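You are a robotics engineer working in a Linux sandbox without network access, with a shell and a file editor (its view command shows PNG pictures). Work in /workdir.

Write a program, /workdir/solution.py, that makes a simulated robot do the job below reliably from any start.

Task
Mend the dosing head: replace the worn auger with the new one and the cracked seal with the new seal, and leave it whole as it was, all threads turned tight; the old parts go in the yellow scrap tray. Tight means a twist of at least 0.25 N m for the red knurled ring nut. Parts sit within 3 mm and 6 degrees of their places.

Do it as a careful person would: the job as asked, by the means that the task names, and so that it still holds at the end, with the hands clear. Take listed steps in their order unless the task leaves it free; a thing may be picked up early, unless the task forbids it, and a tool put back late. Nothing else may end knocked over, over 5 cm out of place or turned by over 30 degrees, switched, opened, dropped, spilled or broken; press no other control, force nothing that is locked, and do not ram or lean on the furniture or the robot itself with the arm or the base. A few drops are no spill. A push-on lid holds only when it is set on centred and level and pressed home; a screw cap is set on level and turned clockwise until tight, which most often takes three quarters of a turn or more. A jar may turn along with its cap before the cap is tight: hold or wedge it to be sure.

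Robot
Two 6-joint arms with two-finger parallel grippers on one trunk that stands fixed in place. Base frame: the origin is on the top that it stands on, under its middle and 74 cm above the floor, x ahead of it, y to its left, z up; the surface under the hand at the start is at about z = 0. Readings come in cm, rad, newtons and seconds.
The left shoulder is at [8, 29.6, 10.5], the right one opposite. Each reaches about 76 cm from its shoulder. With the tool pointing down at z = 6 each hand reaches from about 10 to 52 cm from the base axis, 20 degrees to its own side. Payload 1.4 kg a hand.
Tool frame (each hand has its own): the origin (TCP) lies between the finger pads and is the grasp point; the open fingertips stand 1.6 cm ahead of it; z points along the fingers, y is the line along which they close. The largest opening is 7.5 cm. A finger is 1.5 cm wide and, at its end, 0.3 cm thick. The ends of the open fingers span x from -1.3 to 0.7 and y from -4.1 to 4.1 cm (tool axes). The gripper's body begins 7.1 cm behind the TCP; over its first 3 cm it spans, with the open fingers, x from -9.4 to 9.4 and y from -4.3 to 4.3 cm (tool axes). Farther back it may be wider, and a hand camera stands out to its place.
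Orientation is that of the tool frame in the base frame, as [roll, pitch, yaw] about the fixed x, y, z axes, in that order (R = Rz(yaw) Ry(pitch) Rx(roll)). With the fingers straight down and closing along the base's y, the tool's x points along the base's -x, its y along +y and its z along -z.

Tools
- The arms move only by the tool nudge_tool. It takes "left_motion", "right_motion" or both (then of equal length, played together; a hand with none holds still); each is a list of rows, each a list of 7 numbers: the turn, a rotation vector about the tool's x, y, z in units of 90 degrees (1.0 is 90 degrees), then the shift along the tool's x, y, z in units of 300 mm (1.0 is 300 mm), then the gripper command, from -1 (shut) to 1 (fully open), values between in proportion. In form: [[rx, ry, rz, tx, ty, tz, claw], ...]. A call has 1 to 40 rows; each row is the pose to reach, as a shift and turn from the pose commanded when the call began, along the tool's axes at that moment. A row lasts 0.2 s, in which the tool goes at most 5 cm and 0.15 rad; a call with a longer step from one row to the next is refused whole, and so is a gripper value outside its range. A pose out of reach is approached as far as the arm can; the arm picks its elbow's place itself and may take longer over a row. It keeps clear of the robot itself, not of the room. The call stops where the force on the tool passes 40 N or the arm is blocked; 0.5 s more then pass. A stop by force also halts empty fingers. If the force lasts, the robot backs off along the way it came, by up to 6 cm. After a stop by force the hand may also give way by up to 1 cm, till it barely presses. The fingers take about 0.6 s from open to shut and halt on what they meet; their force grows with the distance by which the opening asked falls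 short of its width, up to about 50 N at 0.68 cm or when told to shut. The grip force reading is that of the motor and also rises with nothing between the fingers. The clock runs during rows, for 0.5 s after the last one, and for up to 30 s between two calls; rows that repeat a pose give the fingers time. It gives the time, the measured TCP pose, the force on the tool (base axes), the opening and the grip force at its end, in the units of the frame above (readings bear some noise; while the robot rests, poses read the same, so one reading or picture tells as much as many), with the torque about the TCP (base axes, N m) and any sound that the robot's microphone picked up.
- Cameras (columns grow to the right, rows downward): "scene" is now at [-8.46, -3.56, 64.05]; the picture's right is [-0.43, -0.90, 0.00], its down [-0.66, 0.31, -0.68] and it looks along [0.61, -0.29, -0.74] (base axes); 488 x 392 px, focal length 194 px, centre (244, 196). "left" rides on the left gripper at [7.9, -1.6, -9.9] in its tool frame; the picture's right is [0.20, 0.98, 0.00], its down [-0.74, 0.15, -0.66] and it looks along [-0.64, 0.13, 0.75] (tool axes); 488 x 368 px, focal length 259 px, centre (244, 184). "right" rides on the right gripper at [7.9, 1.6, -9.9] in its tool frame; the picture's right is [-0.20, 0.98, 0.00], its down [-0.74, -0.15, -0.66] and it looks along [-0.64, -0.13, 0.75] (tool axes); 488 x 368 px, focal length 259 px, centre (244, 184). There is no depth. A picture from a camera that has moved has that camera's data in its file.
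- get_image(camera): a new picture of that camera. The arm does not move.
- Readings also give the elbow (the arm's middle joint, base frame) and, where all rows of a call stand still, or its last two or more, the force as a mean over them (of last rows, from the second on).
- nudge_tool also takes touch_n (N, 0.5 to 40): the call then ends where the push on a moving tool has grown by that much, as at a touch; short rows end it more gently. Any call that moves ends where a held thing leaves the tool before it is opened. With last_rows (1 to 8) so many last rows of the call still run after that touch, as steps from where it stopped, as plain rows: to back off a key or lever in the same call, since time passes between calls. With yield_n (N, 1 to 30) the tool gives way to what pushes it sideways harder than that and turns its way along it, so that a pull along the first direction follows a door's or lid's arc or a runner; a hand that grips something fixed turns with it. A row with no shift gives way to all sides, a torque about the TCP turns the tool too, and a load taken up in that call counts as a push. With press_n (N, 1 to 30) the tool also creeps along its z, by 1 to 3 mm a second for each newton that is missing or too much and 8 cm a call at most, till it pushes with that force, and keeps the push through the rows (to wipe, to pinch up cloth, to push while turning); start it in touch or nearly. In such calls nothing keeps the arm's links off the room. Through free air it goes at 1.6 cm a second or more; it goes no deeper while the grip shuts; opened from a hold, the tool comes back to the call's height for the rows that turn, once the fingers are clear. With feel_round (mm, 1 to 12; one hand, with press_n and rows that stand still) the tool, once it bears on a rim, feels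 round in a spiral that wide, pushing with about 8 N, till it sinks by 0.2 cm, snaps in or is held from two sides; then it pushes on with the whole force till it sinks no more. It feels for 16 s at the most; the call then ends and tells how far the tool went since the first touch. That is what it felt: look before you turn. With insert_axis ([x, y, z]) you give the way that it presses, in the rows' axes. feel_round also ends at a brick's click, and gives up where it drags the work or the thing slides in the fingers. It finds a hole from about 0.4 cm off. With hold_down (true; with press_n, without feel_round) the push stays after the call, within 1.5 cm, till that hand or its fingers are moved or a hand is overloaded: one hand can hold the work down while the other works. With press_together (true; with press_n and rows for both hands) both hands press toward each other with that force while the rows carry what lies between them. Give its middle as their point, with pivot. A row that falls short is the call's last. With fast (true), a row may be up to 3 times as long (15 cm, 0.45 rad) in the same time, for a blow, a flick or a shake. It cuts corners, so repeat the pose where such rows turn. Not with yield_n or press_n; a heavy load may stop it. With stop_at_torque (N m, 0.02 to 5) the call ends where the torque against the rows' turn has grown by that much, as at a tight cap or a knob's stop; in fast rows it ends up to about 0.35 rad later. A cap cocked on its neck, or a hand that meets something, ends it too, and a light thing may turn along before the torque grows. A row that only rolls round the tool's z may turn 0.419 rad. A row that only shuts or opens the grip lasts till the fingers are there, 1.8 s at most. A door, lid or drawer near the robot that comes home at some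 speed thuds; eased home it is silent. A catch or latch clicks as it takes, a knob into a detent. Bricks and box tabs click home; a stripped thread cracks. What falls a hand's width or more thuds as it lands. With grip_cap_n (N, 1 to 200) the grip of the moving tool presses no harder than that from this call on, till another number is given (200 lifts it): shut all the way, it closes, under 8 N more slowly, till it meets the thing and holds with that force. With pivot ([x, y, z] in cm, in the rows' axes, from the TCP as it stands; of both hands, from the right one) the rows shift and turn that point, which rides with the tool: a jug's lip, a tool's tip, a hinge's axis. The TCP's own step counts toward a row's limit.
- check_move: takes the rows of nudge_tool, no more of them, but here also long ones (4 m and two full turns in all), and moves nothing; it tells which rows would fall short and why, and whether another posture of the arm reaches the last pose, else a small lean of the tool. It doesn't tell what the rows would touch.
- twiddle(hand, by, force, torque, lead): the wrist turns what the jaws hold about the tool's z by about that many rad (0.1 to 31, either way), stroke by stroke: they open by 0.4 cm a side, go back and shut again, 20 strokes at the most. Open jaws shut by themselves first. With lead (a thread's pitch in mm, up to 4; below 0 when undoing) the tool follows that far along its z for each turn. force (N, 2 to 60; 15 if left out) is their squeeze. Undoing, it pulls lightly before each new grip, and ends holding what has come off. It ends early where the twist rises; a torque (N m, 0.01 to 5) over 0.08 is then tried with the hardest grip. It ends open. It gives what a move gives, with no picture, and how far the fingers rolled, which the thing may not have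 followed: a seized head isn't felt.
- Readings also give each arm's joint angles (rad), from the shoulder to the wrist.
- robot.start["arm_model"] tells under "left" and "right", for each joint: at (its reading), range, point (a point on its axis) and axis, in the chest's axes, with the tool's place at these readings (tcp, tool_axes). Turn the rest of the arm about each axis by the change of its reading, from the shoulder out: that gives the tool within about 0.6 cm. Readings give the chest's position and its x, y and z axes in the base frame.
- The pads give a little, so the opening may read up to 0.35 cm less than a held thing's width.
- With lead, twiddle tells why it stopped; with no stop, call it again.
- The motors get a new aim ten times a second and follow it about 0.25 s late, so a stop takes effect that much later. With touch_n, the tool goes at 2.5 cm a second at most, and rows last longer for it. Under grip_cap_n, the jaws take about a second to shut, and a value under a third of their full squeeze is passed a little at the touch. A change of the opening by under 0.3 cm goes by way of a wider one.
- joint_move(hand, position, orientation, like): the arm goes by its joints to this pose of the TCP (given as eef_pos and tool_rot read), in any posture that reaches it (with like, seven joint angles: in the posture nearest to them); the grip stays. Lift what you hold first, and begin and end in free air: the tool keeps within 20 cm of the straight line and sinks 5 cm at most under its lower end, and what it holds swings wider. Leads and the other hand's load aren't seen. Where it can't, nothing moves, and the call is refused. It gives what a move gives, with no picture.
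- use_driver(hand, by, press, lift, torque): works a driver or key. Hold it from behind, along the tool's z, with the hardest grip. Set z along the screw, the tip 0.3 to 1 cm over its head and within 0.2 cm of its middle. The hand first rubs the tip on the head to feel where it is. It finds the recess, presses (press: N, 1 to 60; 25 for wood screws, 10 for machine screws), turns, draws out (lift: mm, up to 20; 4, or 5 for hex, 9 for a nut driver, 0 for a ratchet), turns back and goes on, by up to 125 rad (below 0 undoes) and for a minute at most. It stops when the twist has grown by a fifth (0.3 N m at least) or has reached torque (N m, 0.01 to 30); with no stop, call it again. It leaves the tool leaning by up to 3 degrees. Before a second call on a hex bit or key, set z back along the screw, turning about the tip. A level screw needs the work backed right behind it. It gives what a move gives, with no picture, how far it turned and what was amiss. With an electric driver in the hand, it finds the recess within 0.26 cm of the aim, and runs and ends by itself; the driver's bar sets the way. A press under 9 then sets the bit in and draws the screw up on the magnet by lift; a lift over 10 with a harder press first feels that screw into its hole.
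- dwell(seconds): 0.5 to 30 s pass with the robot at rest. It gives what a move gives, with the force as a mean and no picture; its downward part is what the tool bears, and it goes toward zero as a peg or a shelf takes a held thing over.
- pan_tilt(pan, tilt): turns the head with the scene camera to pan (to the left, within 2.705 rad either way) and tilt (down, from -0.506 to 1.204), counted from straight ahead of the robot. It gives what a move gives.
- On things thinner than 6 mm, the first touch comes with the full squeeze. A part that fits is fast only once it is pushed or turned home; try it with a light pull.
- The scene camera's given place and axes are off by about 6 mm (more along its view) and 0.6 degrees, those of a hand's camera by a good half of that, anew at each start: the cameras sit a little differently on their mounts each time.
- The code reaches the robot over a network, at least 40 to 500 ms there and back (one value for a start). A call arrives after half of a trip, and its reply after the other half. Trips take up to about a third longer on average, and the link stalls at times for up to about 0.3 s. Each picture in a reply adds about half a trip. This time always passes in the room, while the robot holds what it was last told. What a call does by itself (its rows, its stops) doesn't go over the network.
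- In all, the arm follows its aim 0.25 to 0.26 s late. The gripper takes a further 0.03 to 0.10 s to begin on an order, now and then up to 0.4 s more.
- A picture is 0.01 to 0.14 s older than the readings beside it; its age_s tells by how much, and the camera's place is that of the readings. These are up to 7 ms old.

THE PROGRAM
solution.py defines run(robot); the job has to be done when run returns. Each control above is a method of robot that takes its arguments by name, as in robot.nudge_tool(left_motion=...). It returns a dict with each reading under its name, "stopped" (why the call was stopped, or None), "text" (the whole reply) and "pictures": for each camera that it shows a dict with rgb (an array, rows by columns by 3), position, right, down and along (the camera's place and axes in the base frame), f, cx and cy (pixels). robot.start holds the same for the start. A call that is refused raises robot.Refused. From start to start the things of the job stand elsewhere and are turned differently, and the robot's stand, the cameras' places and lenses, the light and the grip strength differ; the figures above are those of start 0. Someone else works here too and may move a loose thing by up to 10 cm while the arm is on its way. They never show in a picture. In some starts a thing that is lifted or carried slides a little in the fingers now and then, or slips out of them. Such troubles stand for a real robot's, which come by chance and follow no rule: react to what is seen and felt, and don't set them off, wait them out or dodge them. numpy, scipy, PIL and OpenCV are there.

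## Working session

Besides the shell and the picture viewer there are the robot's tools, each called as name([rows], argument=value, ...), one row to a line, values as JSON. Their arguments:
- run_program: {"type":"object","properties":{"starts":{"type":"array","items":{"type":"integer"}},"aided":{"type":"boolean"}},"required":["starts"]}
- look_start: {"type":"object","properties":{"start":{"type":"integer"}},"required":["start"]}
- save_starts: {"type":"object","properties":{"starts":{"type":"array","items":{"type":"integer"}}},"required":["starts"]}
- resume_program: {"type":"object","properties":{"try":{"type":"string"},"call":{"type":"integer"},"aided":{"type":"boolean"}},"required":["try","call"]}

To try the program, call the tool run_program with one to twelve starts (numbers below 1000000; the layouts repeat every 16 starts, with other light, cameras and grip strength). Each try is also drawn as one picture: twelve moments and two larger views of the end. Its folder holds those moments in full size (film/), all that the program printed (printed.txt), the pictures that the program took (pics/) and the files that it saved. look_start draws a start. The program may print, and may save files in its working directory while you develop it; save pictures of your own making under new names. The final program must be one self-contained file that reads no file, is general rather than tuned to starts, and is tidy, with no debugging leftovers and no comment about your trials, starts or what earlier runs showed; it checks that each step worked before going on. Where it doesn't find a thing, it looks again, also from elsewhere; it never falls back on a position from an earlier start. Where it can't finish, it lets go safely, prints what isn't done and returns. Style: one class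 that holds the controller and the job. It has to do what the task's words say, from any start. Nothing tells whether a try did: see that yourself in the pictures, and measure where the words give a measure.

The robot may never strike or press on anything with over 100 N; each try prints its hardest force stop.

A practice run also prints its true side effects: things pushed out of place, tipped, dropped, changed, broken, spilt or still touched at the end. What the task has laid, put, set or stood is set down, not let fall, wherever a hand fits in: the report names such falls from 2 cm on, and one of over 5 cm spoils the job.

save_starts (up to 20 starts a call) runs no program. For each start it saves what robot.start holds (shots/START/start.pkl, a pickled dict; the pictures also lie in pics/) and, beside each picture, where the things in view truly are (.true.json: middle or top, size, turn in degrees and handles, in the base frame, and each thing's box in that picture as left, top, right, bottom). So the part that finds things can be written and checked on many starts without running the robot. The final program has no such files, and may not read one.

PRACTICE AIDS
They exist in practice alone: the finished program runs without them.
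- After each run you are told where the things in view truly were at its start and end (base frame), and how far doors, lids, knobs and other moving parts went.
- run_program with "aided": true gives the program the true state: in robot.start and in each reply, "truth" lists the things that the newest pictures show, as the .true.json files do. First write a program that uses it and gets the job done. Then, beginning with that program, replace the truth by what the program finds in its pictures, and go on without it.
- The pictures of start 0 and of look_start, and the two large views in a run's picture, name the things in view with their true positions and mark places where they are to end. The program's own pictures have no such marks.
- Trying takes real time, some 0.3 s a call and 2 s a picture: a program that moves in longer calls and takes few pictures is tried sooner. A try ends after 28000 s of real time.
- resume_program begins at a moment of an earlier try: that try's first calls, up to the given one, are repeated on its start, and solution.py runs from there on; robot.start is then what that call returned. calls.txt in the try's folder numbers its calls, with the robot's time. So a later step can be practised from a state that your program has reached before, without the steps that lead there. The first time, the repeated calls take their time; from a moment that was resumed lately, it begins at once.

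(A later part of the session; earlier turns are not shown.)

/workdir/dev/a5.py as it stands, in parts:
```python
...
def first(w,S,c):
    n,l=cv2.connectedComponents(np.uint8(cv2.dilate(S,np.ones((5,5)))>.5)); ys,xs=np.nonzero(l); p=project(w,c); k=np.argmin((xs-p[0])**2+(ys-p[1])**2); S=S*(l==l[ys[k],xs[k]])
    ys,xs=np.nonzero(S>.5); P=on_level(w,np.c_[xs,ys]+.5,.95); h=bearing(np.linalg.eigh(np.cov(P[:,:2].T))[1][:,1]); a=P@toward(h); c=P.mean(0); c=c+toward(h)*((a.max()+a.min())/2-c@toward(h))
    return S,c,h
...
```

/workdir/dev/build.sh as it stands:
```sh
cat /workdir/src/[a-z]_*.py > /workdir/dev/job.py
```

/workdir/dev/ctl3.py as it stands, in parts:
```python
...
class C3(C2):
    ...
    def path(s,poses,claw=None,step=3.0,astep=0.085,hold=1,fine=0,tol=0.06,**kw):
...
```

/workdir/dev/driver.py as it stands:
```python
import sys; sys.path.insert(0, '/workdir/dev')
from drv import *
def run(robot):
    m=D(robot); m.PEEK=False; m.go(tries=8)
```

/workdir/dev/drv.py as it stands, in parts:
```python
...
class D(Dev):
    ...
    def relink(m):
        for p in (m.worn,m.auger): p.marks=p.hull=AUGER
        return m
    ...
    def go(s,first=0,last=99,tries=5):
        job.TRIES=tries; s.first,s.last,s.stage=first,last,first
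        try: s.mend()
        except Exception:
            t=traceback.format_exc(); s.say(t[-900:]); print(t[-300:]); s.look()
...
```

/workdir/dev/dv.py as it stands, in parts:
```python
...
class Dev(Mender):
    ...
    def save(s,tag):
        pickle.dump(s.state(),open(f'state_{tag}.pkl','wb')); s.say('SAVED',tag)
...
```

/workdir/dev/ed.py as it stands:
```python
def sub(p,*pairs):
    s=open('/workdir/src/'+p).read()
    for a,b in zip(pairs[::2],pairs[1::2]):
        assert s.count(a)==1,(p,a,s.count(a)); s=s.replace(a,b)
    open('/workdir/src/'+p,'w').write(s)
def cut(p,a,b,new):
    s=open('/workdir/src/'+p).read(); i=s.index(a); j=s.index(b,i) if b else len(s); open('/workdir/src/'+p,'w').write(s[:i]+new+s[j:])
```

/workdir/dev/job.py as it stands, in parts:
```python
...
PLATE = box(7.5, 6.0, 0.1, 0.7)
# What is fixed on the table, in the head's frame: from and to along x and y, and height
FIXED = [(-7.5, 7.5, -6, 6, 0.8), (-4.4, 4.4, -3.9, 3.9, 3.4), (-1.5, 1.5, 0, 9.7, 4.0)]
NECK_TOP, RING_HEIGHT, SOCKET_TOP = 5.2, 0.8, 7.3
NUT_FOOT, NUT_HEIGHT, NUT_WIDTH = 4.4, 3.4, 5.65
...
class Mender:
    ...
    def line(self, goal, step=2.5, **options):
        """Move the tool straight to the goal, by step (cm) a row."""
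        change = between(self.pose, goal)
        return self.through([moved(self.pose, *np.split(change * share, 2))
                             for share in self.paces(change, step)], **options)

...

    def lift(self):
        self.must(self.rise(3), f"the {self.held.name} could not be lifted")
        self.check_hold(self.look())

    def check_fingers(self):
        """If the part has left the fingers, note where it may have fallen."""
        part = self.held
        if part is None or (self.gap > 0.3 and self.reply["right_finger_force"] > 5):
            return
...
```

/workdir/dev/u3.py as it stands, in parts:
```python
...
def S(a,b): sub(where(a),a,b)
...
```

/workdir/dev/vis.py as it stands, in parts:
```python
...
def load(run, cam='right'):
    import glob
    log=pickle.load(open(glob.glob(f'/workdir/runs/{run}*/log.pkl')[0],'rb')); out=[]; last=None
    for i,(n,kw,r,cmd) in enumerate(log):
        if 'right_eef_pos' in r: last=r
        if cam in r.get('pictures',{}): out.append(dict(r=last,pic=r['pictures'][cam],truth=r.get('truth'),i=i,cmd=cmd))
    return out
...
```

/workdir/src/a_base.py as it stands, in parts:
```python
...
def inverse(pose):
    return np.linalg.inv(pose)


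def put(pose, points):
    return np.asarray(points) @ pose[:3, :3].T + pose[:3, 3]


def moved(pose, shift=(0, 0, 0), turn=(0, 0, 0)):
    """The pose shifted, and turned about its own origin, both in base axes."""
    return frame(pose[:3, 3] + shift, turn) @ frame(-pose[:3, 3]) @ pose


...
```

run_program(starts=[100,101,102,103,104,105,106,107,108,109,110,111])

```text
start 100: the simulator could not run this start; take another

start 101: the program ran to its end; ended at 765 s after 400 calls; force stops 1, the hardest at 40 N; side effects: none; picture: runs/059_start101/film.png
truly, at the start (base frame, cm): new seal middle [42.3, -16.1, 0.4], turned 66.0 degrees; dosing tube middle [33.6, -20.2, 10.4], turned -45.0 degrees; new auger middle [53.9, -36.9, 1.0], turned 121.0 degrees; red knurled ring nut middle [33.6, -20.2, 6.1], turned -45.0 degrees; yellow scrap tray top [18.7, -4.6, 0.4], turned -45.0 degrees; nail brush middle [38.9, 29.0, 1.7], turned -53.0 degrees; auger holder middle [49.8, -28.9, 1.3], turned -8.0 degrees; torch middle [26.2, 38.9, 2.2], turned -31.0 degrees; leaflet middle [56.3, -3.2, 13.3], turned -53.0 degrees; yellow scrap tray middle [18.7, -4.6, 1.8], turned -45.0 degrees
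truly, at the end (base frame, cm): dosing tube middle [33.6, -20.2, 10.4], turned -98.0 degrees; red knurled ring nut middle [33.6, -20.2, 6.1], turned 31.0 degrees; worn auger middle [16.4, -0.9, 1.4], turned -47.0 degrees; cracked seal middle [21.4, -5.0, 0.8], turned -33.0 degrees; yellow scrap tray top [18.7, -4.6, 0.4], turned -45.0 degrees; nail brush middle [38.9, 29.0, 1.7], turned -53.0 degrees; torch middle [26.2, 38.9, 2.2], turned -31.0 degrees; leaflet middle [56.3, -3.2, 13.3], turned -53.0 degrees; auger holder middle [49.8, -28.9, 1.3], turned -8.0 degrees; yellow scrap tray middle [18.7, -4.6, 1.8], turned -45.0 degrees
Trying to take off the brass ring: the brass ring has slipped out of the fingers
Trying to fit the new seal: the fingers did not get hold of the new seal
Trying to fit the new seal: the new seal could not be lifted (the hand fell short)
Trying to fit the new auger: a pose is out of reach
The dosing head is mended.

start 102: the program ran to its end; ended at 636 s after 353 calls; force stops 0; side effects: none; picture: runs/059_start102/film.png
truly, at the start (base frame, cm): new seal middle [43.0, -33.9, 0.4], turned 50.0 degrees; dosing tube middle [33.6, -20.2, 10.4], turned -45.0 degrees; new auger middle [42.4, -41.2, 1.0], turned 128.0 degrees; red knurled ring nut middle [33.6, -20.2, 6.1], turned -45.0 degrees; worn auger middle [33.6, -20.2, 9.5], turned -45.0 degrees; yellow scrap tray top [18.7, -4.6, 0.4], turned -45.0 degrees; nail brush middle [38.9, 29.0, 1.7], turned -53.0 degrees; auger holder middle [49.5, -28.3, 1.3], turned -45.0 degrees; torch middle [26.2, 38.9, 2.2], turned -31.0 degrees; leaflet middle [54.6, -7.1, 13.3], turned -35.0 degrees; yellow scrap tray middle [18.7, -4.6, 1.8], turned -45.0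 degrees
truly, at the end (base frame, cm): dosing tube middle [33.6, -20.2, 10.4], turned -69.0 degrees; red knurled ring nut middle [33.6, -20.2, 6.1], turned 115.0 degrees; worn auger middle [14.7, -1.4, 1.3], turned -45.0 degrees; cracked seal middle [19.5, -6.1, 0.8], turned -17.0 degrees; yellow scrap tray top [18.7, -4.6, 0.4], turned -45.0 degrees; nail brush middle [38.9, 29.0, 1.7], turned -53.0 degrees; torch middle [26.2, 38.9, 2.2], turned -31.0 degrees; leaflet middle [54.6, -7.1, 13.3], turned -35.0 degrees; auger holder middle [49.5, -28.3, 1.3], turned -45.0 degrees; yellow scrap tray middle [18.7, -4.6, 1.8], turned -45.0 degrees
The dosing head is mended.

start 103: the program ran to its end; ended at 700 s after 357 calls; force stops 0; side effects: none; picture: runs/059_start103/film.png
truly, at the start (base frame, cm): new seal middle [44.6, -15.1, 0.4], turned 55.0 degrees; dosing tube middle [33.6, -20.2, 10.4], turned -45.0 degrees; new auger middle [39.9, -42.6, 1.0], turned 118.0 degrees; red knurled ring nut middle [33.6, -20.2, 6.1], turned -45.0 degrees; yellow scrap tray top [18.7, -4.6, 0.4], turned -45.0 degrees; nail brush middle [38.9, 29.0, 1.7], turned -53.0 degrees; auger holder middle [49.5, -28.3, 1.3], turned -45.0 degrees; torch middle [26.2, 38.9, 2.2], turned -31.0 degrees; leaflet middle [54.9, -2.8, 13.3], turned -44.0 degrees; yellow scrap tray middle [18.7, -4.6, 1.8], turned -45.0 degrees
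truly, at the end (base frame, cm): dosing tube middle [33.6, -20.1, 10.4], turned -73.0 degrees; red knurled ring nut middle [33.6, -20.2, 6.1], turned 116.0 degrees; worn auger middle [16.1, -2.2, 1.4], turned -47.0 degrees; cracked seal middle [20.9, -6.0, 0.8], turned -18.0 degrees; yellow scrap tray top [18.7, -4.6, 0.4], turned -45.0 degrees; nail brush middle [38.9, 29.0, 1.7], turned -53.0 degrees; torch middle [26.2, 38.9, 2.2], turned -31.0 degrees; leaflet middle [54.9, -2.8, 13.3], turned -44.0 degrees; auger holder middle [49.5, -28.3, 1.3], turned -45.0 degrees; yellow scrap tray middle [18.7, -4.6, 1.8], turned -45.0 degrees
The dosing head is mended.

start 104: the program ran to its end; ended at 828 s after 386 calls; force stops 0; side effects: none; picture: runs/059_start104/film.png
truly, at the start (base frame, cm): new seal middle [34.2, -43.5, 0.4], turned 163.0 degrees; dosing tube middle [33.6, -20.2, 10.4], turned -45.0 degrees; new auger middle [57.5, -32.3, 1.0], turned -91.0 degrees; red knurled ring nut middle [33.6, -20.2, 6.1], turned -45.0 degrees; yellow scrap tray top [18.7, -4.6, 0.4], turned -45.0 degrees; nail brush middle [38.9, 29.0, 1.7], turned -53.0 degrees; auger holder middle [49.5, -28.3, 1.3], turned -45.0 degrees; torch middle [26.2, 38.9, 2.2], turned -31.0 degrees; leaflet middle [54.9, -5.4, 13.3], turned -45.0 degrees; yellow scrap tray middle [18.7, -4.6, 1.8], turned -45.0 degrees
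truly, at the end (base frame, cm): dosing tube middle [33.6, -20.1, 10.4], turned -86.0 degrees; red knurled ring nut middle [33.6, -20.2, 6.1], turned 120.0 degrees; worn auger middle [16.0, -2.2, 1.3], turned -44.0 degrees; cracked seal middle [20.9, -6.5, 0.8], turned -17.0 degrees; yellow scrap tray top [18.7, -4.6, 0.4], turned -45.0 degrees; nail brush middle [38.9, 29.0, 1.7], turned -53.0 degrees; torch middle [26.2, 38.9, 2.2], turned -31.0 degrees; leaflet middle [54.9, -5.4, 13.3], turned -45.0 degrees; auger holder middle [49.5, -28.3, 1.3], turned -45.0 degrees; yellow scrap tray middle [18.7, -4.6, 1.8], turned -45.0 degrees
The dosing head is mended.

start 105: the program ran to its end; ended at 748 s after 400 calls; force stops 0; side effects: none; picture: runs/059_start105/film.png
truly, at the start (base frame, cm): new seal middle [56.3, -35.6, 0.4], turned 76.0 degrees; dosing tube middle [33.6, -20.2, 10.4], turned -45.0 degrees; new auger middle [47.1, -17.4, 1.0], turned 147.0 degrees; red knurled ring nut middle [33.6, -20.2, 6.1], turned -45.0 degrees; yellow scrap tray top [18.7, -4.6, 0.4], turned -45.0 degrees; nail brush middle [38.9, 29.0, 1.7], turned -53.0 degrees; auger holder middle [49.5, -28.3, 1.3], turned -45.0 degrees; torch middle [26.2, 38.9, 2.2], turned -31.0 degrees; leaflet middle [61.1, -5.1, 13.3], turned -49.0 degrees; yellow scrap tray middle [18.7, -4.6, 1.8], turned -45.0 degrees
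truly, at the end (base frame, cm): dosing tube middle [33.6, -20.2, 10.4], turned -64.0 degrees; red knurled ring nut middle [33.6, -20.2, 6.1], turned -135.0 degrees; worn auger middle [13.8, -2.3, 1.3], turned -44.0 degrees; cracked seal middle [18.8, -6.4, 0.8], turned -16.0 degrees; yellow scrap tray top [18.7, -4.6, 0.4], turned -45.0 degrees; nail brush middle [38.9, 29.0, 1.7], turned -53.0 degrees; torch middle [26.2, 38.9, 2.2], turned -31.0 degrees; auger holder middle [49.5, -28.3, 1.3], turned -45.0 degrees; leaflet middle [61.1, -5.1, 13.3], turned -49.0 degrees; yellow scrap tray middle [18.7, -4.6, 1.8], turned -45.0 degrees
Trying to take off the ring nut and the tube: the tube has slipped out of the fingers
The dosing head is mended.

start 106: the simulator could not run this start; take another

start 107: the program ran to its end; ended at 646 s after 346 calls; force stops 0; side effects: none; picture: runs/059_start107/film.png
truly, at the start (base frame, cm): new seal middle [46.7, -17.3, 0.4], turned -174.0 degrees; dosing tube middle [33.6, -20.2, 10.4], turned -45.0 degrees; new auger middle [54.6, -37.5, 1.0], turned -75.0 degrees; red knurled ring nut middle [33.6, -20.2, 6.1], turned -45.0 degrees; yellow scrap tray top [18.7, -4.6, 0.4], turned -45.0 degrees; nail brush middle [38.9, 29.0, 1.7], turned -53.0 degrees; auger holder middle [45.8, -38.1, 1.3], turned -37.0 degrees; torch middle [26.2, 38.9, 2.2], turned -31.0 degrees; leaflet middle [61.6, -4.6, 13.3], turned -40.0 degrees; yellow scrap tray middle [18.7, -4.6, 1.8], turned -45.0 degrees
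truly, at the end (base frame, cm): dosing tube middle [33.6, -20.2, 10.4], turned -55.0 degrees; red knurled ring nut middle [33.6, -20.2, 6.1], turned 85.0 degrees; worn auger middle [16.9, -1.9, 1.4], turned -41.0 degrees; cracked seal middle [21.7, -6.2, 0.8], turned -15.0 degrees; yellow scrap tray top [18.7, -4.6, 0.4], turned -45.0 degrees; nail brush middle [38.9, 29.0, 1.7], turned -53.0 degrees; torch middle [26.2, 38.9, 2.2], turned -31.0 degrees; auger holder middle [45.8, -38.1, 1.3], turned -37.0 degrees; yellow scrap tray middle [18.7, -4.6, 1.8], turned -45.0 degrees; leaflet middle [61.6, -4.6, 13.3], turned -40.0 degrees
The dosing head is mended.

start 108: the program ran to its end; ended at 635 s after 376 calls; force stops 0; side effects: none; picture: runs/059_start108/film.png
truly, at the start (base frame, cm): new seal middle [48.1, -41.9, 0.4], turned 60.0 degrees; dosing tube middle [33.6, -20.2, 10.4], turned -45.0 degrees; new auger middle [31.5, -26.0, 1.8], turned -145.0 degrees; red knurled ring nut middle [33.6, -20.2, 6.1], turned -45.0 degrees; yellow scrap tray top [18.7, -4.6, 0.4], turned -45.0 degrees; nail brush middle [38.9, 29.0, 1.7], turned -53.0 degrees; auger holder middle [49.5, -28.3, 1.3], turned -45.0 degrees; torch middle [26.2, 38.9, 2.2], turned -31.0 degrees; leaflet middle [60.9, -6.5, 13.3], turned -49.0 degrees; yellow scrap tray middle [18.7, -4.6, 1.8], turned -45.0 degrees
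truly, at the end (base frame, cm): dosing tube middle [33.6, -20.2, 10.4], turned -52.0 degrees; red knurled ring nut middle [33.6, -20.2, 6.1], turned -32.0 degrees; worn auger middle [16.2, -2.8, 1.4], turned -49.0 degrees; cracked seal middle [20.2, -6.5, 0.8], turned -20.0 degrees; yellow scrap tray top [18.7, -4.6, 0.4], turned -45.0 degrees; nail brush middle [38.9, 29.0, 1.7], turned -53.0 degrees; torch middle [26.2, 38.9, 2.2], turned -31.0 degrees; auger holder middle [49.5, -28.3, 1.3], turned -45.0 degrees; yellow scrap tray middle [18.7, -4.6, 1.8], turned -45.0 degrees; leaflet middle [60.9, -6.5, 13.3], turned -49.0 degrees
Trying to put the tube back and turn the ring nut tight: the tube has slipped out of the fingers
Trying to put the tube back and turn the ring nut tight: the tube has slipped out of the fingers
The dosing head is mended.

start 109: the simulator could not run this start; take another

start 110: the program ran to its end; ended at 872 s after 401 calls; force stops 0; side effects: none; picture: runs/059_start110/film.png
truly, at the start (base frame, cm): new seal middle [29.9, -41.8, 0.4], turned 156.0 degrees; dosing tube middle [33.6, -20.2, 10.4], turned -45.0 degrees; new auger middle [57.6, -32.9, 1.0], turned 92.0 degrees; red knurled ring nut middle [33.6, -20.2, 6.1], turned -45.0 degrees; yellow scrap tray top [18.7, -4.6, 0.4], turned -45.0 degrees; nail brush middle [38.9, 29.0, 1.7], turned -53.0 degrees; auger holder middle [49.5, -28.3, 1.3], turned -45.0 degrees; torch middle [26.2, 38.9, 2.2], turned -31.0 degrees; leaflet middle [52.6, -0.8, 13.3], turned -40.0 degrees; yellow scrap tray middle [18.7, -4.6, 1.8], turned -45.0 degrees
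truly, at the end (base frame, cm): dosing tube middle [33.6, -20.1, 10.4], turned -63.0 degrees; red knurled ring nut middle [33.6, -20.2, 6.1], turned 115.0 degrees; worn auger middle [15.8, -3.1, 1.4], turned -48.0 degrees; cracked seal middle [19.5, -7.0, 0.8], turned -16.0 degrees; yellow scrap tray top [18.7, -4.6, 0.4], turned -45.0 degrees; nail brush middle [38.9, 29.0, 1.7], turned -53.0 degrees; torch middle [26.2, 38.9, 2.2], turned -31.0 degrees; leaflet middle [52.6, -0.8, 13.3], turned -40.0 degrees; auger holder middle [49.5, -28.3, 1.3], turned -45.0 degrees; yellow scrap tray middle [18.7, -4.6, 1.8], turned -45.0 degrees
Trying to put the brass ring back: the brass ring is no longer where it was
The dosing head is mended.

start 111: the simulator could not run this start; take another
```

```bash
cd /workdir && ls runs/059_start101 && ls runs/059_start101/pics | wc -l && head -5 runs/059_start101/calls.txt | cut -c1-250 && grep -n -i "stop" runs/059_start101/calls.txt | cut -c1-250 | head
```

```text
calls.txt
film
film.png
pics
printed.txt
solution.py
116
1 0.1 s get_image
2 4.0 s nudge_tool
3 4.1 s get_image
4 7.8 s nudge_tool
5 7.9 s get_image
```

View /workdir/runs/059_start101/film.png

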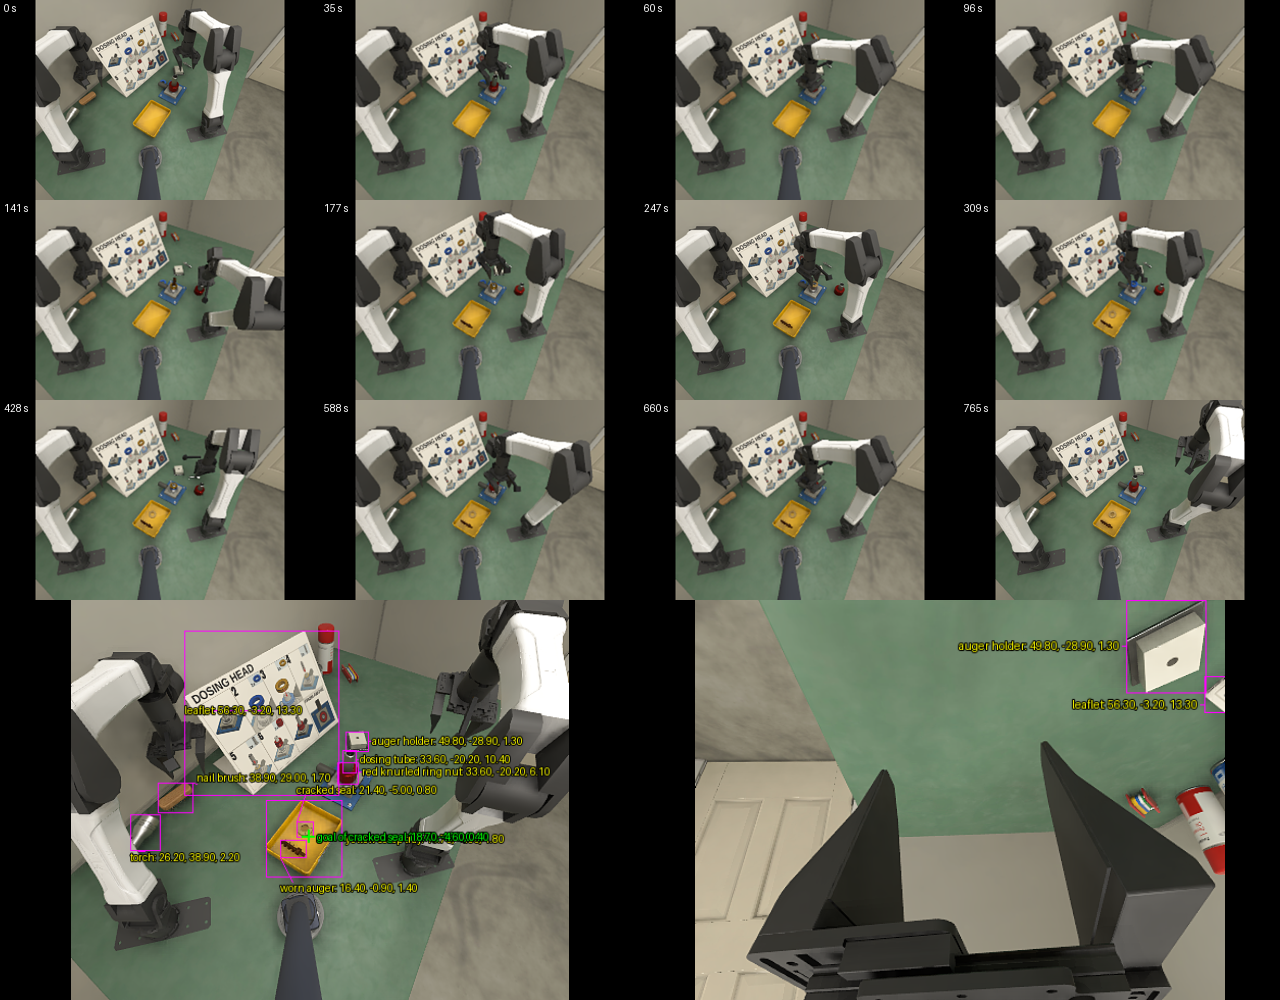

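```bash
cd /workdir && cp dev/driver.py solution.py
```

```text
(no output)
```

run_program(starts=[101,105,108], aided=true)

```text
start 101: the program ran to its end; ended at 655 s after 397 calls; force stops 0; side effects: none; picture: runs/060_start101/film.png
truly, at the start (base frame, cm): new seal middle [42.3, -16.1, 0.4], turned 66.0 degrees; dosing tube middle [33.6, -20.2, 10.4], turned -45.0 degrees; new auger middle [53.9, -36.9, 1.0], turned 121.0 degrees; red knurled ring nut middle [33.6, -20.2, 6.1], turned -45.0 degrees; yellow scrap tray top [18.7, -4.6, 0.4], turned -45.0 degrees; nail brush middle [38.9, 29.0, 1.7], turned -53.0 degrees; auger holder middle [49.8, -28.9, 1.3], turned -8.0 degrees; torch middle [26.2, 38.9, 2.2], turned -31.0 degrees; leaflet middle [56.3, -3.2, 13.3], turned -53.0 degrees; yellow scrap tray middle [18.7, -4.6, 1.8], turned -45.0 degrees
truly, at the end (base frame, cm): dosing tube middle [33.6, -20.2, 10.4], turned -62.0 degrees; red knurled ring nut middle [33.6, -20.2, 6.1], turned 31.0 degrees; worn auger middle [16.6, -1.0, 1.3], turned -42.0 degrees; cracked seal middle [21.3, -4.9, 0.8], turned -16.0 degrees; yellow scrap tray top [18.7, -4.6, 0.4], turned -45.0 degrees; nail brush middle [38.9, 29.0, 1.7], turned -53.0 degrees; torch middle [26.2, 38.9, 2.2], turned -31.0 degrees; leaflet middle [56.3, -3.2, 13.3], turned -53.0 degrees; auger holder middle [49.8, -28.9, 1.3], turned -8.0 degrees; yellow scrap tray middle [18.7, -4.6, 1.8], turned -45.0 degrees
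Trying to fit the new seal: the fingers did not get hold of the new seal
Trying to fit the new seal: the new seal could not be lifted (the hand fell short)
The dosing head is mended.

start 105: the program ran to its end; ended at 833 s after 457 calls; force stops 0; side effects: none; picture: runs/060_start105/film.png
truly, at the start (base frame, cm): new seal middle [56.3, -35.6, 0.4], turned 76.0 degrees; dosing tube middle [33.6, -20.2, 10.4], turned -45.0 degrees; new auger middle [47.1, -17.4, 1.0], turned 147.0 degrees; red knurled ring nut middle [33.6, -20.2, 6.1], turned -45.0 degrees; yellow scrap tray top [18.7, -4.6, 0.4], turned -45.0 degrees; nail brush middle [38.9, 29.0, 1.7], turned -53.0 degrees; auger holder middle [49.5, -28.3, 1.3], turned -45.0 degrees; torch middle [26.2, 38.9, 2.2], turned -31.0 degrees; leaflet middle [61.1, -5.1, 13.3], turned -49.0 degrees; yellow scrap tray middle [18.7, -4.6, 1.8], turned -45.0 degrees
truly, at the end (base frame, cm): dosing tube middle [33.6, -20.2, 10.4], turned -67.0 degrees; red knurled ring nut middle [33.6, -20.2, 6.1], turned 39.0 degrees; worn auger middle [13.6, -2.0, 1.3], turned -44.0 degrees; cracked seal middle [18.7, -6.2, 0.8], turned -16.0 degrees; yellow scrap tray top [18.7, -4.6, 0.4], turned -45.0 degrees; nail brush middle [38.9, 29.0, 1.7], turned -53.0 degrees; torch middle [26.2, 38.9, 2.2], turned -31.0 degrees; auger holder middle [49.5, -28.3, 1.3], turned -45.0 degrees; leaflet middle [61.1, -5.1, 13.3], turned -49.0 degrees; yellow scrap tray middle [18.7, -4.6, 1.8], turned -45.0 degrees
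Trying to put the brass ring back: the brass ring has slipped out of the fingers
Trying to put the brass ring back: the brass ring has slipped out of the fingers
Trying to put the brass ring back: the brass ring has slipped out of the fingers
The dosing head is mended.

start 108: the program ran to its end; ended at 572 s after 352 calls; force stops 0; side effects: none; picture: runs/060_start108/film.png
truly, at the start (base frame, cm): new seal middle [48.1, -41.9, 0.4], turned 60.0 degrees; dosing tube middle [33.6, -20.2, 10.4], turned -45.0 degrees; new auger middle [31.5, -26.0, 1.8], turned -145.0 degrees; red knurled ring nut middle [33.6, -20.2, 6.1], turned -45.0 degrees; yellow scrap tray top [18.7, -4.6, 0.4], turned -45.0 degrees; nail brush middle [38.9, 29.0, 1.7], turned -53.0 degrees; auger holder middle [49.5, -28.3, 1.3], turned -45.0 degrees; torch middle [26.2, 38.9, 2.2], turned -31.0 degrees; leaflet middle [60.9, -6.5, 13.3], turned -49.0 degrees; yellow scrap tray middle [18.7, -4.6, 1.8], turned -45.0 degrees
truly, at the end (base frame, cm): dosing tube middle [33.6, -20.2, 10.4], turned -57.0 degrees; red knurled ring nut middle [33.6, -20.2, 6.1], turned -16.0 degrees; worn auger middle [15.8, -2.4, 1.4], turned -44.0 degrees; cracked seal middle [20.6, -6.7, 0.8], turned -21.0 degrees; yellow scrap tray top [18.7, -4.6, 0.4], turned -45.0 degrees; nail brush middle [38.9, 29.0, 1.7], turned -53.0 degrees; torch middle [26.2, 38.9, 2.2], turned -31.0 degrees; auger holder middle [49.5, -28.3, 1.3], turned -45.0 degrees; yellow scrap tray middle [18.7, -4.6, 1.8], turned -45.0 degrees; leaflet middle [60.9, -6.5, 13.3], turned -49.0 degrees
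Trying to fit the new seal: the new seal is no longer where it was
The dosing head is mended.
```

```bash
cd /workdir && cp dev/final_059.py solution.py; for s in 101 105 108; do echo == $s; grep -B4 -A4 SETBACK runs/060_start$s/dev.txt | cut -c1-180; done
```

```text
== 101
140 227s SAVED 5
143 232s roomiest -> (5.61, <41.64 -16.51 1.74|z 0.00 -0.00 -1.00|x@171>)
149 242s touch 2 [-0.08  0.02  0.69] F [2.1 0.4 8.4] T [-0.23, 0.15, -0.02]
151 244s grip <41.47 -16.31 2.79|z 0.00 0.00 -1.00|x@171> F [ 0.06 -0.03  2.92] T [0.01, 0.02, 0.0] gap 0.0
151 244s SETBACK Setback the fingers did not get hold of the new seal ['pick_ring', 'close_on']
156 253s roomiest -> (5.67, <41.30 -17.17 2.15|z 0.00 0.00 -1.00|x@-175>)
165 269s touch 4 [ 0.08  0.5  -0.08] F [0.4 0.5 6.6] T [-0.12, 0.06, -0.02]
167 271s grip <41.33 -16.14 2.12|z 0.02 0.04 -1.00|x@-175> F [1.27 2.42 4.72] T [-0.27, 0.06, -0.12] gap 3.99
168 273s SETBACK Setback the new seal could not be lifted (the hand fell short) ['pick_ring', 'lift', 'must']
171 277s hold True <0.30 0.00 1.62|z -0.00 0.00 -1.00|x@-175> -> <0.23 -0.02 1.62|z -0.00 0.00 -1.00|x@-175>
171 277s sight_plate -> <32.52 -20.50 0.28|z 0.00 0.00 1.00|x@-45>
173 281s land [-0.14  0.14  7.78]
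174 284s bear 2.5 [-0.45  0.08  7.71] off -0 F [-2.  -0.1 -0.3]
== 105
196 327s SAVED 6
199 332s roomiest -> (5.65, <39.56 -36.13 1.91|z 0.00 -0.00 -1.00|x@170>)
207 344s touch 5 [-0.1   0.01 -0.25] F [1.4 1.6 8. ] T [-0.14, 0.07, 0.05]
209 347s grip <39.47 -36.15 1.82|z -0.00 -0.00 -1.00|x@169> F [0.84 0.25 3.13] T [-0.1, 0.05, 0.0] gap 4.0
211 350s SETBACK Setback the brass ring has slipped out of the fingers ['pick_ring', 'lift', 'rise', 'line', 'through', 'track', 'play', 'play', 'check_fingers']
216 358s roomiest -> (5.64, <39.71 -36.21 1.96|z 0.00 0.00 -1.00|x@-176>)
224 371s touch 5 [-0.02 -0.06 -0.24] F [ 1.2 -0.1  6.9] T [-0.19, 0.07, 0.05]
226 373s grip <39.70 -36.42 1.83|z -0.00 -0.00 -1.00|x@-176> F [0.44 0.2  4.1 ] T [-0.05, 0.02, 0.07] gap 4.12
228 377s SETBACK Setback the brass ring has slipped out of the fingers ['pick_ring', 'lift', 'rise', 'line', 'through', 'track', 'play', 'play', 'check_fingers']
233 385s roomiest -> (5.62, <39.83 -36.34 1.83|z 0.00 -0.00 -1.00|x@169>)
242 401s touch 5 [-0.09  0.14 -0.22] F [-0.4  0.4  5. ] T [-0.09, 0.04, -0.04]
244 403s grip <39.81 -36.16 1.85|z -0.00 -0.01 -1.00|x@169> F [ 0.1  -0.08  3.58] T [0.1, -0.09, -0.03] gap 4.01
245 404s SETBACK Setback the brass ring has slipped out of the fingers ['pick_ring', 'lift', 'rise', 'line', 'through', 'track', 'play', 'play', 'check_fingers']
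247 407s STOP [ 39.65 -36.16   4.52] [ 0.04 -0.18 -0.05] stopped in row 1 (right hand): the held thing left the tool; the commanded pose is now the measured one
252 413s roomiest -> (5.62, <39.89 -36.38 2.00|z 0.00 -0.00 -1.00|x@154>)
262 430s touch 5 [ 0.08 -0.07 -0.21] F [0.2 0.4 6.8] T [-0.15, 0.11, -0.04]
264 432s grip <39.95 -36.56 1.84|z 0.00 -0.01 -1.00|x@155> F [-0.98  0.37  2.99] T [0.08, -0.04, 0.0] gap 4.13
== 108
139 218s let go cracked seal <20.31 -6.81 2.80|z 0.01 -0.00 -1.00|x@-136> F [ 3.3 -0.4  9.1] T [0.11, 0.06, 0.02] gap 3.99
143 222s in_tray cracked seal -> True
143 222s SAVED 5
146 227s roomiest -> (5.59, <47.97 -42.68 2.05|z 0.00 -0.00 -1.00|x@118>)
148 231s SETBACK Setback the new seal is no longer where it was ['pick_ring', 'close_on']
155 242s roomiest -> (5.62, <42.49 -44.22 1.89|z 0.00 -0.00 -1.00|x@174>)
162 252s touch 4 [-0.09 -0.15 -0.14] F [1.6 1.7 5.2] T [-0.15, -0.01, -0.01]
164 254s grip <42.26 -44.30 2.06|z -0.00 -0.00 -1.00|x@174> F [0.91 0.81 2.74] T [-0.05, -0.01, 0.01] gap 4.09
166 256s hold True <0.07 0.00 1.57|z 0.02 0.00 -1.00|x@173> -> <-0.07 -0.01 1.56|z 0.02 0.00 -1.00|x@173>
```

```bash
cd /workdir && ls runs/060_start101/pics | grep -v json | awk -F_ '$1>=140 && $1<=172' | tr '\n' ' '; grep -E "^(14[4-9]|15[0-9]|16[0-9]) " runs/060_start101/moves.txt | cut -c1-200; python - <<'E'
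from PIL import Image
import glob
fs=[f for f in sorted(glob.glob('/workdir/runs/060_start101/pics/*right.png')) if 140<=int(f.split('/')[-1].split('_')[0])<=172]
ims=[Image.open(f) for f in fs][:4]
W=Image.new('RGB',(976,736))
for i,im in enumerate(ims): W.paste(im,(i%2*488,i//2*368))
W.save('/workdir/pics/z.png'); print(fs)
E
```

```text
151_right.png 153_right.png 158_right.png 159_scene.png 161_right.png 167_right.png 171_right.png 144 nudge_tool 235s [42.89, -15.98, 4.01] [3.107, 0.037, 2.936] F [-0.09, 0.26, 1.07] T [0.03, 0.07, 0.02] gap 5.61 0.2 
146 nudge_tool 237s [42.6, -15.88, 3.12] [3.112, 0.033, 2.941] F [0.5, -0.8, 1.5] T [-0.01, 0.01, 0.02] gap 5.61 0.1 
147 nudge_tool 240s [42.34, -16.07, 3.12] [3.117, 0.023, 2.937] F [-0.8, -0.4, 0.7] T [0.02, 0.03, 0.02] gap 5.61 0.0 
148 nudge_tool 241s [42.21, -15.96, 2.32] [3.124, 0.017, 2.937] F [0.9, 0.1, 5.6] T [-0.18, 0.11, 0.03] gap 5.61 0.1 
149 nudge_tool 242s [42.21, -15.96, 2.31] [3.126, 0.019, 2.944] F [2.1, 0.4, 8.4] T [-0.23, 0.15, -0.02] gap 5.61 0.0 
150 nudge_tool 243s [42.19, -15.98, 2.33] [3.126, 0.018, 2.946] F [-0.2, 0.9, 5.6] T [-0.17, 0.07, -0.04] gap 5.61 0.1 
151 nudge_tool 244s [42.3, -15.81, 2.36] [3.119, 0.023, 2.953] F [0.06, -0.03, 2.92] T [0.01, 0.02, 0.0] gap 0.0 45.8 
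152 nudge_tool 246s [42.26, -16.06, 2.36] [3.13, 0.023, 2.955] F [0.28, -0.51, 4.22] T [0.01, -0.04, 0.01] gap 1.38 0.1 
153 nudge_tool 247s [41.99, -16.14, 5.02] [-3.141, 0.0, 2.955] F [-1.9, 0.0, -1.7] T [0.03, -0.01, -0.01] gap 1.38 0.1 
154 nudge_tool 249s [42.09, -16.13, 5.17] [3.14, 0.005, 2.955] F [-0.81, -0.53, -1.32] T [0.03, -0.01, -0.02] gap 5.67 0.0 
155 nudge_tool 253s [41.36, -17.03, 9.14] [-3.14, 0.208, -2.192] F [3.32, 0.72, 0.88] T [-0.03, 0.05, -0.05] gap 5.67 0.0 
157 nudge_tool 257s [42.05, -16.72, 5.07] [3.122, 0.044, -3.091] F [-0.15, 0.58, 3.66] T [0.15, 0.07, 0.03] gap 5.67 0.0 
159 nudge_tool 259s [42.52, -16.57, 2.91] [3.122, 0.046, -3.093] F [1.2, -1.3, 0.4] T [0.05, -0.02, 0.0] gap 5.67 0.0 
160 nudge_tool 261s [42.2, -17.18, 3.17] [3.136, 0.026, -3.096] F [0.1, -1.4, 2.8] T [0.0, 0.06, 0.0] gap 5.67 0.1 
161 nudge_tool 263s [42.35, -16.99, 3.09] [3.131, 0.037, -3.096] F [2.4, -1.8, 3.5] T [0.09, 0.02, 0.01] gap 5.66 0.0 
162 nudge_tool 265s [41.96, -16.04, 2.06] [3.103, 0.033, -3.093] F [0.4, -0.1, 1.7] T [0.0, -0.02, 0.0] gap 5.65 0.1 
163 nudge_tool 266s [42.06, -16.33, 1.77] [3.103, 0.037, -3.091] F [1.4, 1.3, 2.9] T [0.0, 0.05, -0.05] gap 5.66 0.7 
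164 nudge_tool 267s [42.11, -16.32, 1.63] [3.103, 0.038, -3.091] F [0.8, 1.1, 5.0] T [-0.02, 0.04, -0.05] gap 5.66 0.3 
165 nudge_tool 269s [42.11, -16.32, 1.6] [3.103, 0.038, -3.091] F [0.4, 0.5, 6.6] T [-0.12, 0.06, -0.02] gap 5.66 0.3 
166 nudge_tool 269s [42.09, -16.21, 1.65] [3.1, 0.04, -3.089] F [3.4, 2.2, 5.9] T [-0.17, 0.07, -0.06] gap 5.66 0.5 
167 nudge_tool 271s [42.11, -15.63, 1.7] [3.089, 0.045, -3.095] F [1.27, 2.42, 4.72] T [-0.27, 0.06, -0.12] gap 3.99 58.7 
168 nudge_tool 273s [42.1, -15.64, 2.24] [3.096, 0.029, -3.094] F [-5.3, 0.0, -16.1] T [-0.14, -0.28, -0.09] gap 3.99 58.7 
169 nudge_tool 274s [42.52, -15.88, 3.29] [3.117, 0.021, -3.091] F [-0.3, -0.4, -2.2] T [-0.09, -0.14, 0.01] gap 3.99 59.0 
['/workdir/runs/060_start101/pics/151_right.png', '/workdir/runs/060_start101/pics/153_right.png', '/workdir/runs/060_start101/pics/158_right.png', '/workdir/runs/060_start101/pics/161_right.png', '/workdir/runs/060_start101/pics/167_right.png', '/workdir/runs/060_start101/pics/171_right.png']
```

View /workdir/pics/z.png

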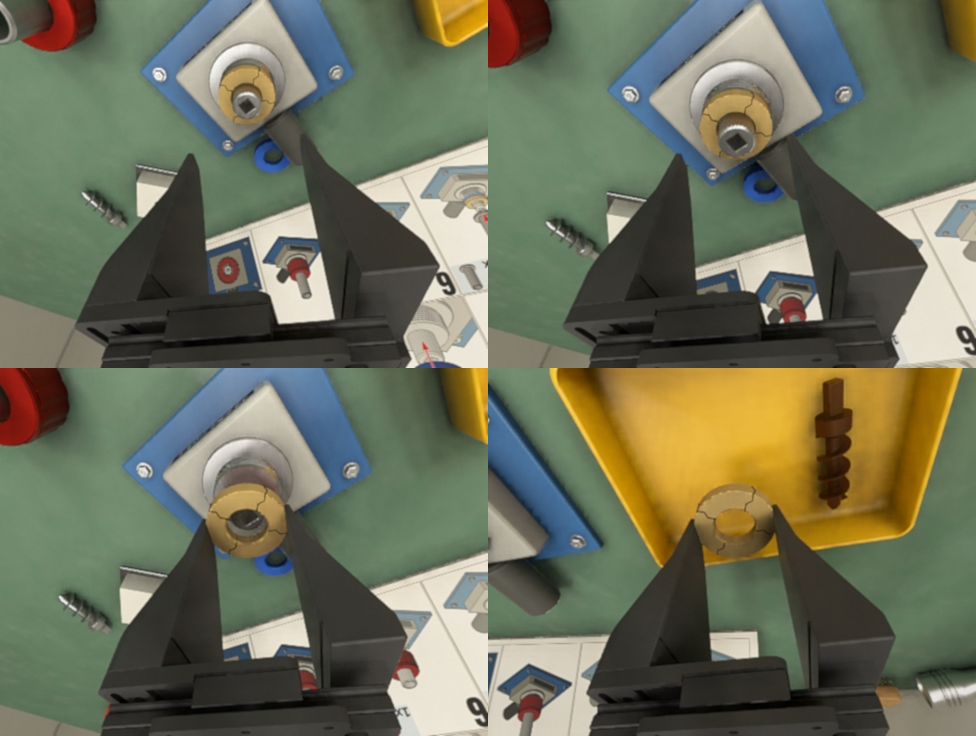

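```bash
cd /workdir && python - <<'E'
from PIL import Image, ImageDraw
import glob,json
for run,lo,hi in (('059_start105',90,125),('059_start108',285,340)):
    fs=[f for f in sorted(glob.glob(f'/workdir/runs/{run}/pics/*right.png'))]
    print(run,[(f.split('/')[-1].split('_')[0],[round(x) for x in json.load(open(f[:-4]+'.json'))['position']]) for f in fs if lo<=int(f.split('/')[-1].split('_')[0])<=hi])
E
```

```text
059_start105 [('105', [22, -22, 21]), ('118', [26, -20, 22])]
059_start108 [('296', [23, -22, 29]), ('299', [22, -32, 20]), ('301', [18, -31, 15]), ('312', [22, -36, 21]), ('314', [18, -30, 15]), ('319', [18, -30, 16]), ('326', [27, -29, 20]), ('329', [18, -30, 15]), ('334', [18, -30, 16])]
```

```bash
cd /workdir && python - <<'E'
from PIL import Image, ImageDraw
import glob,json
def pick(run,lo,hi): return [f for f in sorted(glob.glob(f'/workdir/runs/{run}/pics/*right.png')) if lo<=int(f.split('/')[-1].split('_')[0])<=hi]
fs=pick('059_start105',105,150)[:6]+pick('059_start108',299,334)[:6]
W=Image.new('RGB',(4*305,3*230))
for i,f in enumerate(fs):
    im=Image.open(f).resize((305,230)); ImageDraw.Draw(im).text((2,2),f.split('/')[-3][4:]+' '+f.split('/')[-1][:3],fill='yellow'); W.paste(im,(i%4*305,i//4*230))
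W.save('/workdir/pics/z.png')
E
```

```text
(no output)
```

View /workdir/pics/z.png

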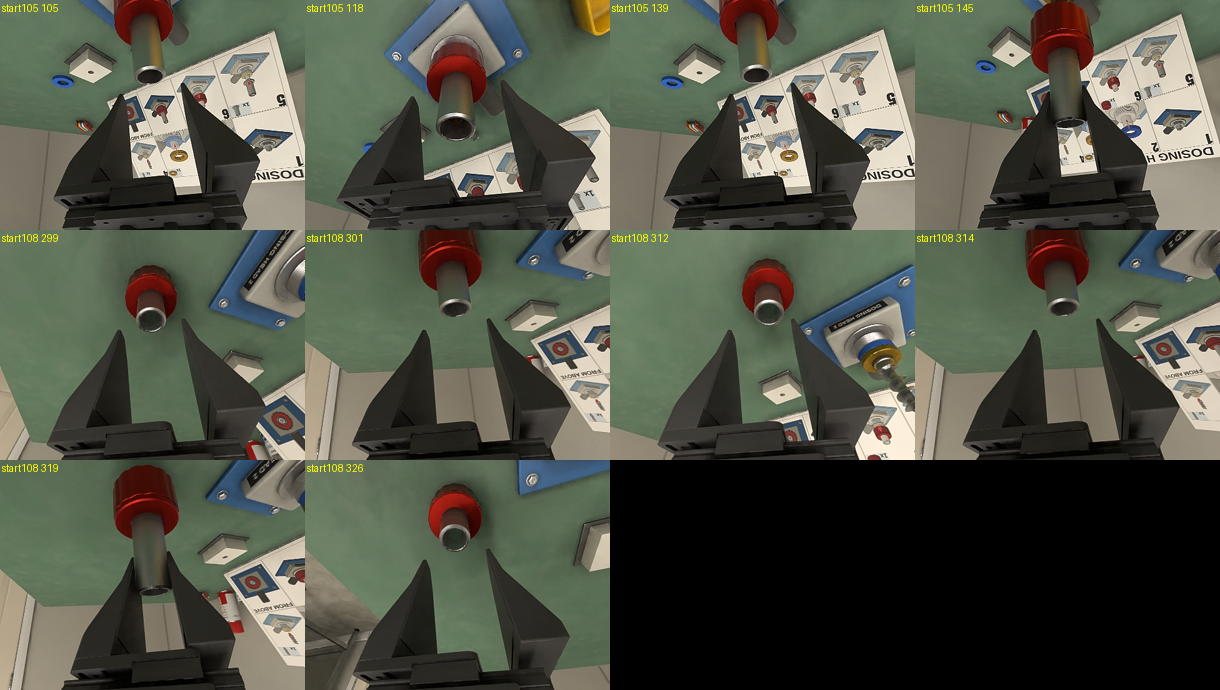

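```bash
cd /workdir/dev && python - <<'E'
from u3 import *
S('''FIXED = [(-7.5, 7.5, -6, 6, 0.8), (-4.4, 4.4, -3.9, 3.9, 3.4), (-1.5, 1.5, 0, 9.7, 4.0)]
''','''MOTOR = (-1.5, 1.5, 0, 9.7, 4.0)
FIXED = [(-7.5, 7.5, -6, 6, 0.8), (-4.4, 4.4, -3.9, 3.9, 3.4), MOTOR]
''')
S("# What is fixed on the table, in the head's frame: from and to along x and y, and height","# The head's plate, block and motor, in its own frame: from and to along x and y, and height")
S('''    def lift(self):
''','''    def lift(self):
        """Lift the held part; one that lies partly under the motor is drawn out first."""
        x, y, z = put(inverse(self.head) @ self.pose @ self.held.in_hand, self.held.hull).T
        _, side, _, end, _ = np.add(MOTOR, 1.0)
        under = side - abs(x[(y > 6) & (y < end) & (z < 1.5)]).min(initial=side)
        if under > 0:
            self.line(moved(self.pose, self.head[:3, 0] * np.sign(x.mean()) * under + Z * 0.3), 0.6, free=False)
''')
E
cd /workdir && sh dev/build.sh && cat > solution.py <<'E'
import sys; sys.path.insert(0, '/workdir/dev')
from drv import *
def run(robot):
    m=D(robot,'/workdir/runs/060_start101/state_5.pkl').relink(); m.go(5,6,tries=8)
E
```

```text
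(no output)
```

resume_program(try="060_start101", call=140, aided=true)

```text
start 101: the program ran to its end; ended at 315 s after 55 calls; force stops 0; side effects: none; picture: runs/061_start101/film.png
truly, at the start (base frame, cm): new seal middle [42.3, -16.1, 0.4], turned 66.0 degrees; dosing tube middle [33.6, -20.2, 10.4], turned -45.0 degrees; new auger middle [53.9, -36.9, 1.0], turned 121.0 degrees; red knurled ring nut middle [33.6, -20.2, 6.1], turned -45.0 degrees; yellow scrap tray top [18.7, -4.6, 0.4], turned -45.0 degrees; nail brush middle [38.9, 29.0, 1.7], turned -53.0 degrees; auger holder middle [49.8, -28.9, 1.3], turned -8.0 degrees; torch middle [26.2, 38.9, 2.2], turned -31.0 degrees; leaflet middle [56.3, -3.2, 13.3], turned -53.0 degrees; yellow scrap tray middle [18.7, -4.6, 1.8], turned -45.0 degrees
truly, at the end (base frame, cm): new seal middle [33.6, -20.2, 5.6], turned 51.0 degrees; brass backing ring middle [25.8, -44.6, 0.4], turned -102.0 degrees; dosing tube middle [30.2, -35.6, 3.6], turned -78.0 degrees; new auger middle [53.9, -36.9, 1.0], turned 121.0 degrees; red knurled ring nut middle [30.1, -35.5, 1.7], turned 9.0 degrees; worn auger middle [16.7, -1.1, 1.4], turned -44.0 degrees; cracked seal middle [21.3, -4.9, 0.8], turned -19.0 degrees; yellow scrap tray top [18.7, -4.6, 0.4], turned -45.0 degrees; nail brush middle [38.9, 29.0, 1.7], turned -53.0 degrees; torch middle [26.2, 38.9, 2.2], turned -31.0 degrees; leaflet middle [56.3, -3.2, 13.3], turned -53.0 degrees; auger holder middle [49.8, -28.9, 1.3], turned -8.0 degrees; yellow scrap tray middle [18.7, -4.6, 1.8], turned -45.0 degrees
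Trying to fit the new seal: the fingers did not get hold of the new seal
Trying to fit the new seal: the fingers did not get hold of the new seal
The dosing head is mended.
```

```bash
cd /workdir && cut -c1-170 runs/061_start101/dev.txt | head -30; grep -A4 "gap 3.9\|gap 4.0\|gap 4.1" runs/061_start101/moves.txt | head -5 | cut -c1-170
```

```text
143 230s roomiest -> (5.65, <41.73 -16.50 1.63|z 0.00 -0.00 -1.00|x@171>)
148 238s touch 2 [-0.12  0.03  0.69] F [ 2.4 -0.1  7.6] T [-0.23, 0.09, -0.02]
150 241s grip <41.23 -16.51 2.69|z -0.01 -0.00 -1.00|x@171> F [-0.4  -0.51  1.6 ] T [0.0, -0.02, 0.02] gap 0.0
150 241s SETBACK Setback the fingers did not get hold of the new seal ['pick_ring', 'close_on']
155 249s roomiest -> (5.59, <41.57 -17.44 2.09|z 0.00 0.00 -1.00|x@-176>)
161 261s touch 2 [0.18 0.13 0.65] F [3.3 0.3 9.5] T [-0.12, 0.09, -0.08]
163 263s grip <41.61 -17.60 2.80|z 0.01 -0.00 -1.00|x@-175> F [ 0.34 -0.83  3.54] T [0.01, 0.04, 0.01] gap 0.01
163 263s SETBACK Setback the fingers did not get hold of the new seal ['pick_ring', 'close_on']
168 271s roomiest -> (5.65, <41.32 -16.66 2.16|z 0.00 0.00 -1.00|x@-174>)
176 283s touch 4 [-0.    0.05  0.04] F [3.2 1.1 9.1] T [-0.12, 0.02, 0.05]
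178 285s grip <41.56 -16.11 2.02|z 0.01 0.00 -1.00|x@-175> F [1.37 0.88 4.8 ] T [-0.09, 0.05, 0.0] gap 4.02
181 288s hold True <0.16 0.00 1.57|z -0.01 -0.00 -1.00|x@-174> -> <0.24 -0.01 1.56|z -0.01 0.00 -1.00|x@-174>
183 291s hold True <0.24 -0.01 1.56|z -0.01 0.00 -1.00|x@-174> -> <0.23 -0.02 1.56|z -0.01 0.00 -1.00|x@-174>
183 291s sight_plate -> <32.54 -20.50 0.27|z 0.00 0.00 1.00|x@-45>
187 299s land [-0.04 -0.03  7.59]
188 301s bear 2.5 [-0.02 -0.03  7.15] off 1 F [-2.9 -1.1 -1.4]
189 304s bear 5 [-0.04  0.06  6.31] off 0 F [-3.4 -1.  -0.3]
190 306s bear 3 [-0.09  0.04  5.55] off 2 F [ 0.4 -0.2  9.3]
190 306s let go new seal <32.76 -20.34 7.11|z 0.00 -0.00 -1.00|x@-159> F [ 0.4 -0.2  9.3] T [0.16, 0.07, -0.06] gap 4.02
194 311s SAVED 6
195 315s SAVED 7
178 nudge_tool 285s [42.34, -15.59, 1.57] [3.121, 0.035, -3.089] F [1.37, 0.88, 4.8] T [-0.09, 0.05, 0.0] gap 4.02 59.4 
179 nudge_tool 286s [43.22, -16.88, 1.92] [3.124, 0.03, -3.089] F [-3.9, -1.0, -0.3] T [0.05, -0.04, -0.04] gap 4.02 59.3 
180 nudge_tool 288s [42.85, -17.01, 4.04] [3.131, 0.001, -3.089] F [-0.2, 0.8, -1.4] T [0.06, -0.02, 0.02] gap 4.02 58.8 
182 nudge_tool 291s [33.96, -19.9, 11.09] [3.133, 0.061, -2.838] F [2.69, 0.17, 0.95] T [0.0, 0.05, 0.0] gap 4.02 58.4 
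184 nudge_tool 293s [33.74, -19.78, 9.31] [3.132, 0.058, -2.841] F [1.3, -0.5, 0.4] T [0.01, 0.06, 0.04] gap 4.02 58.9 
```

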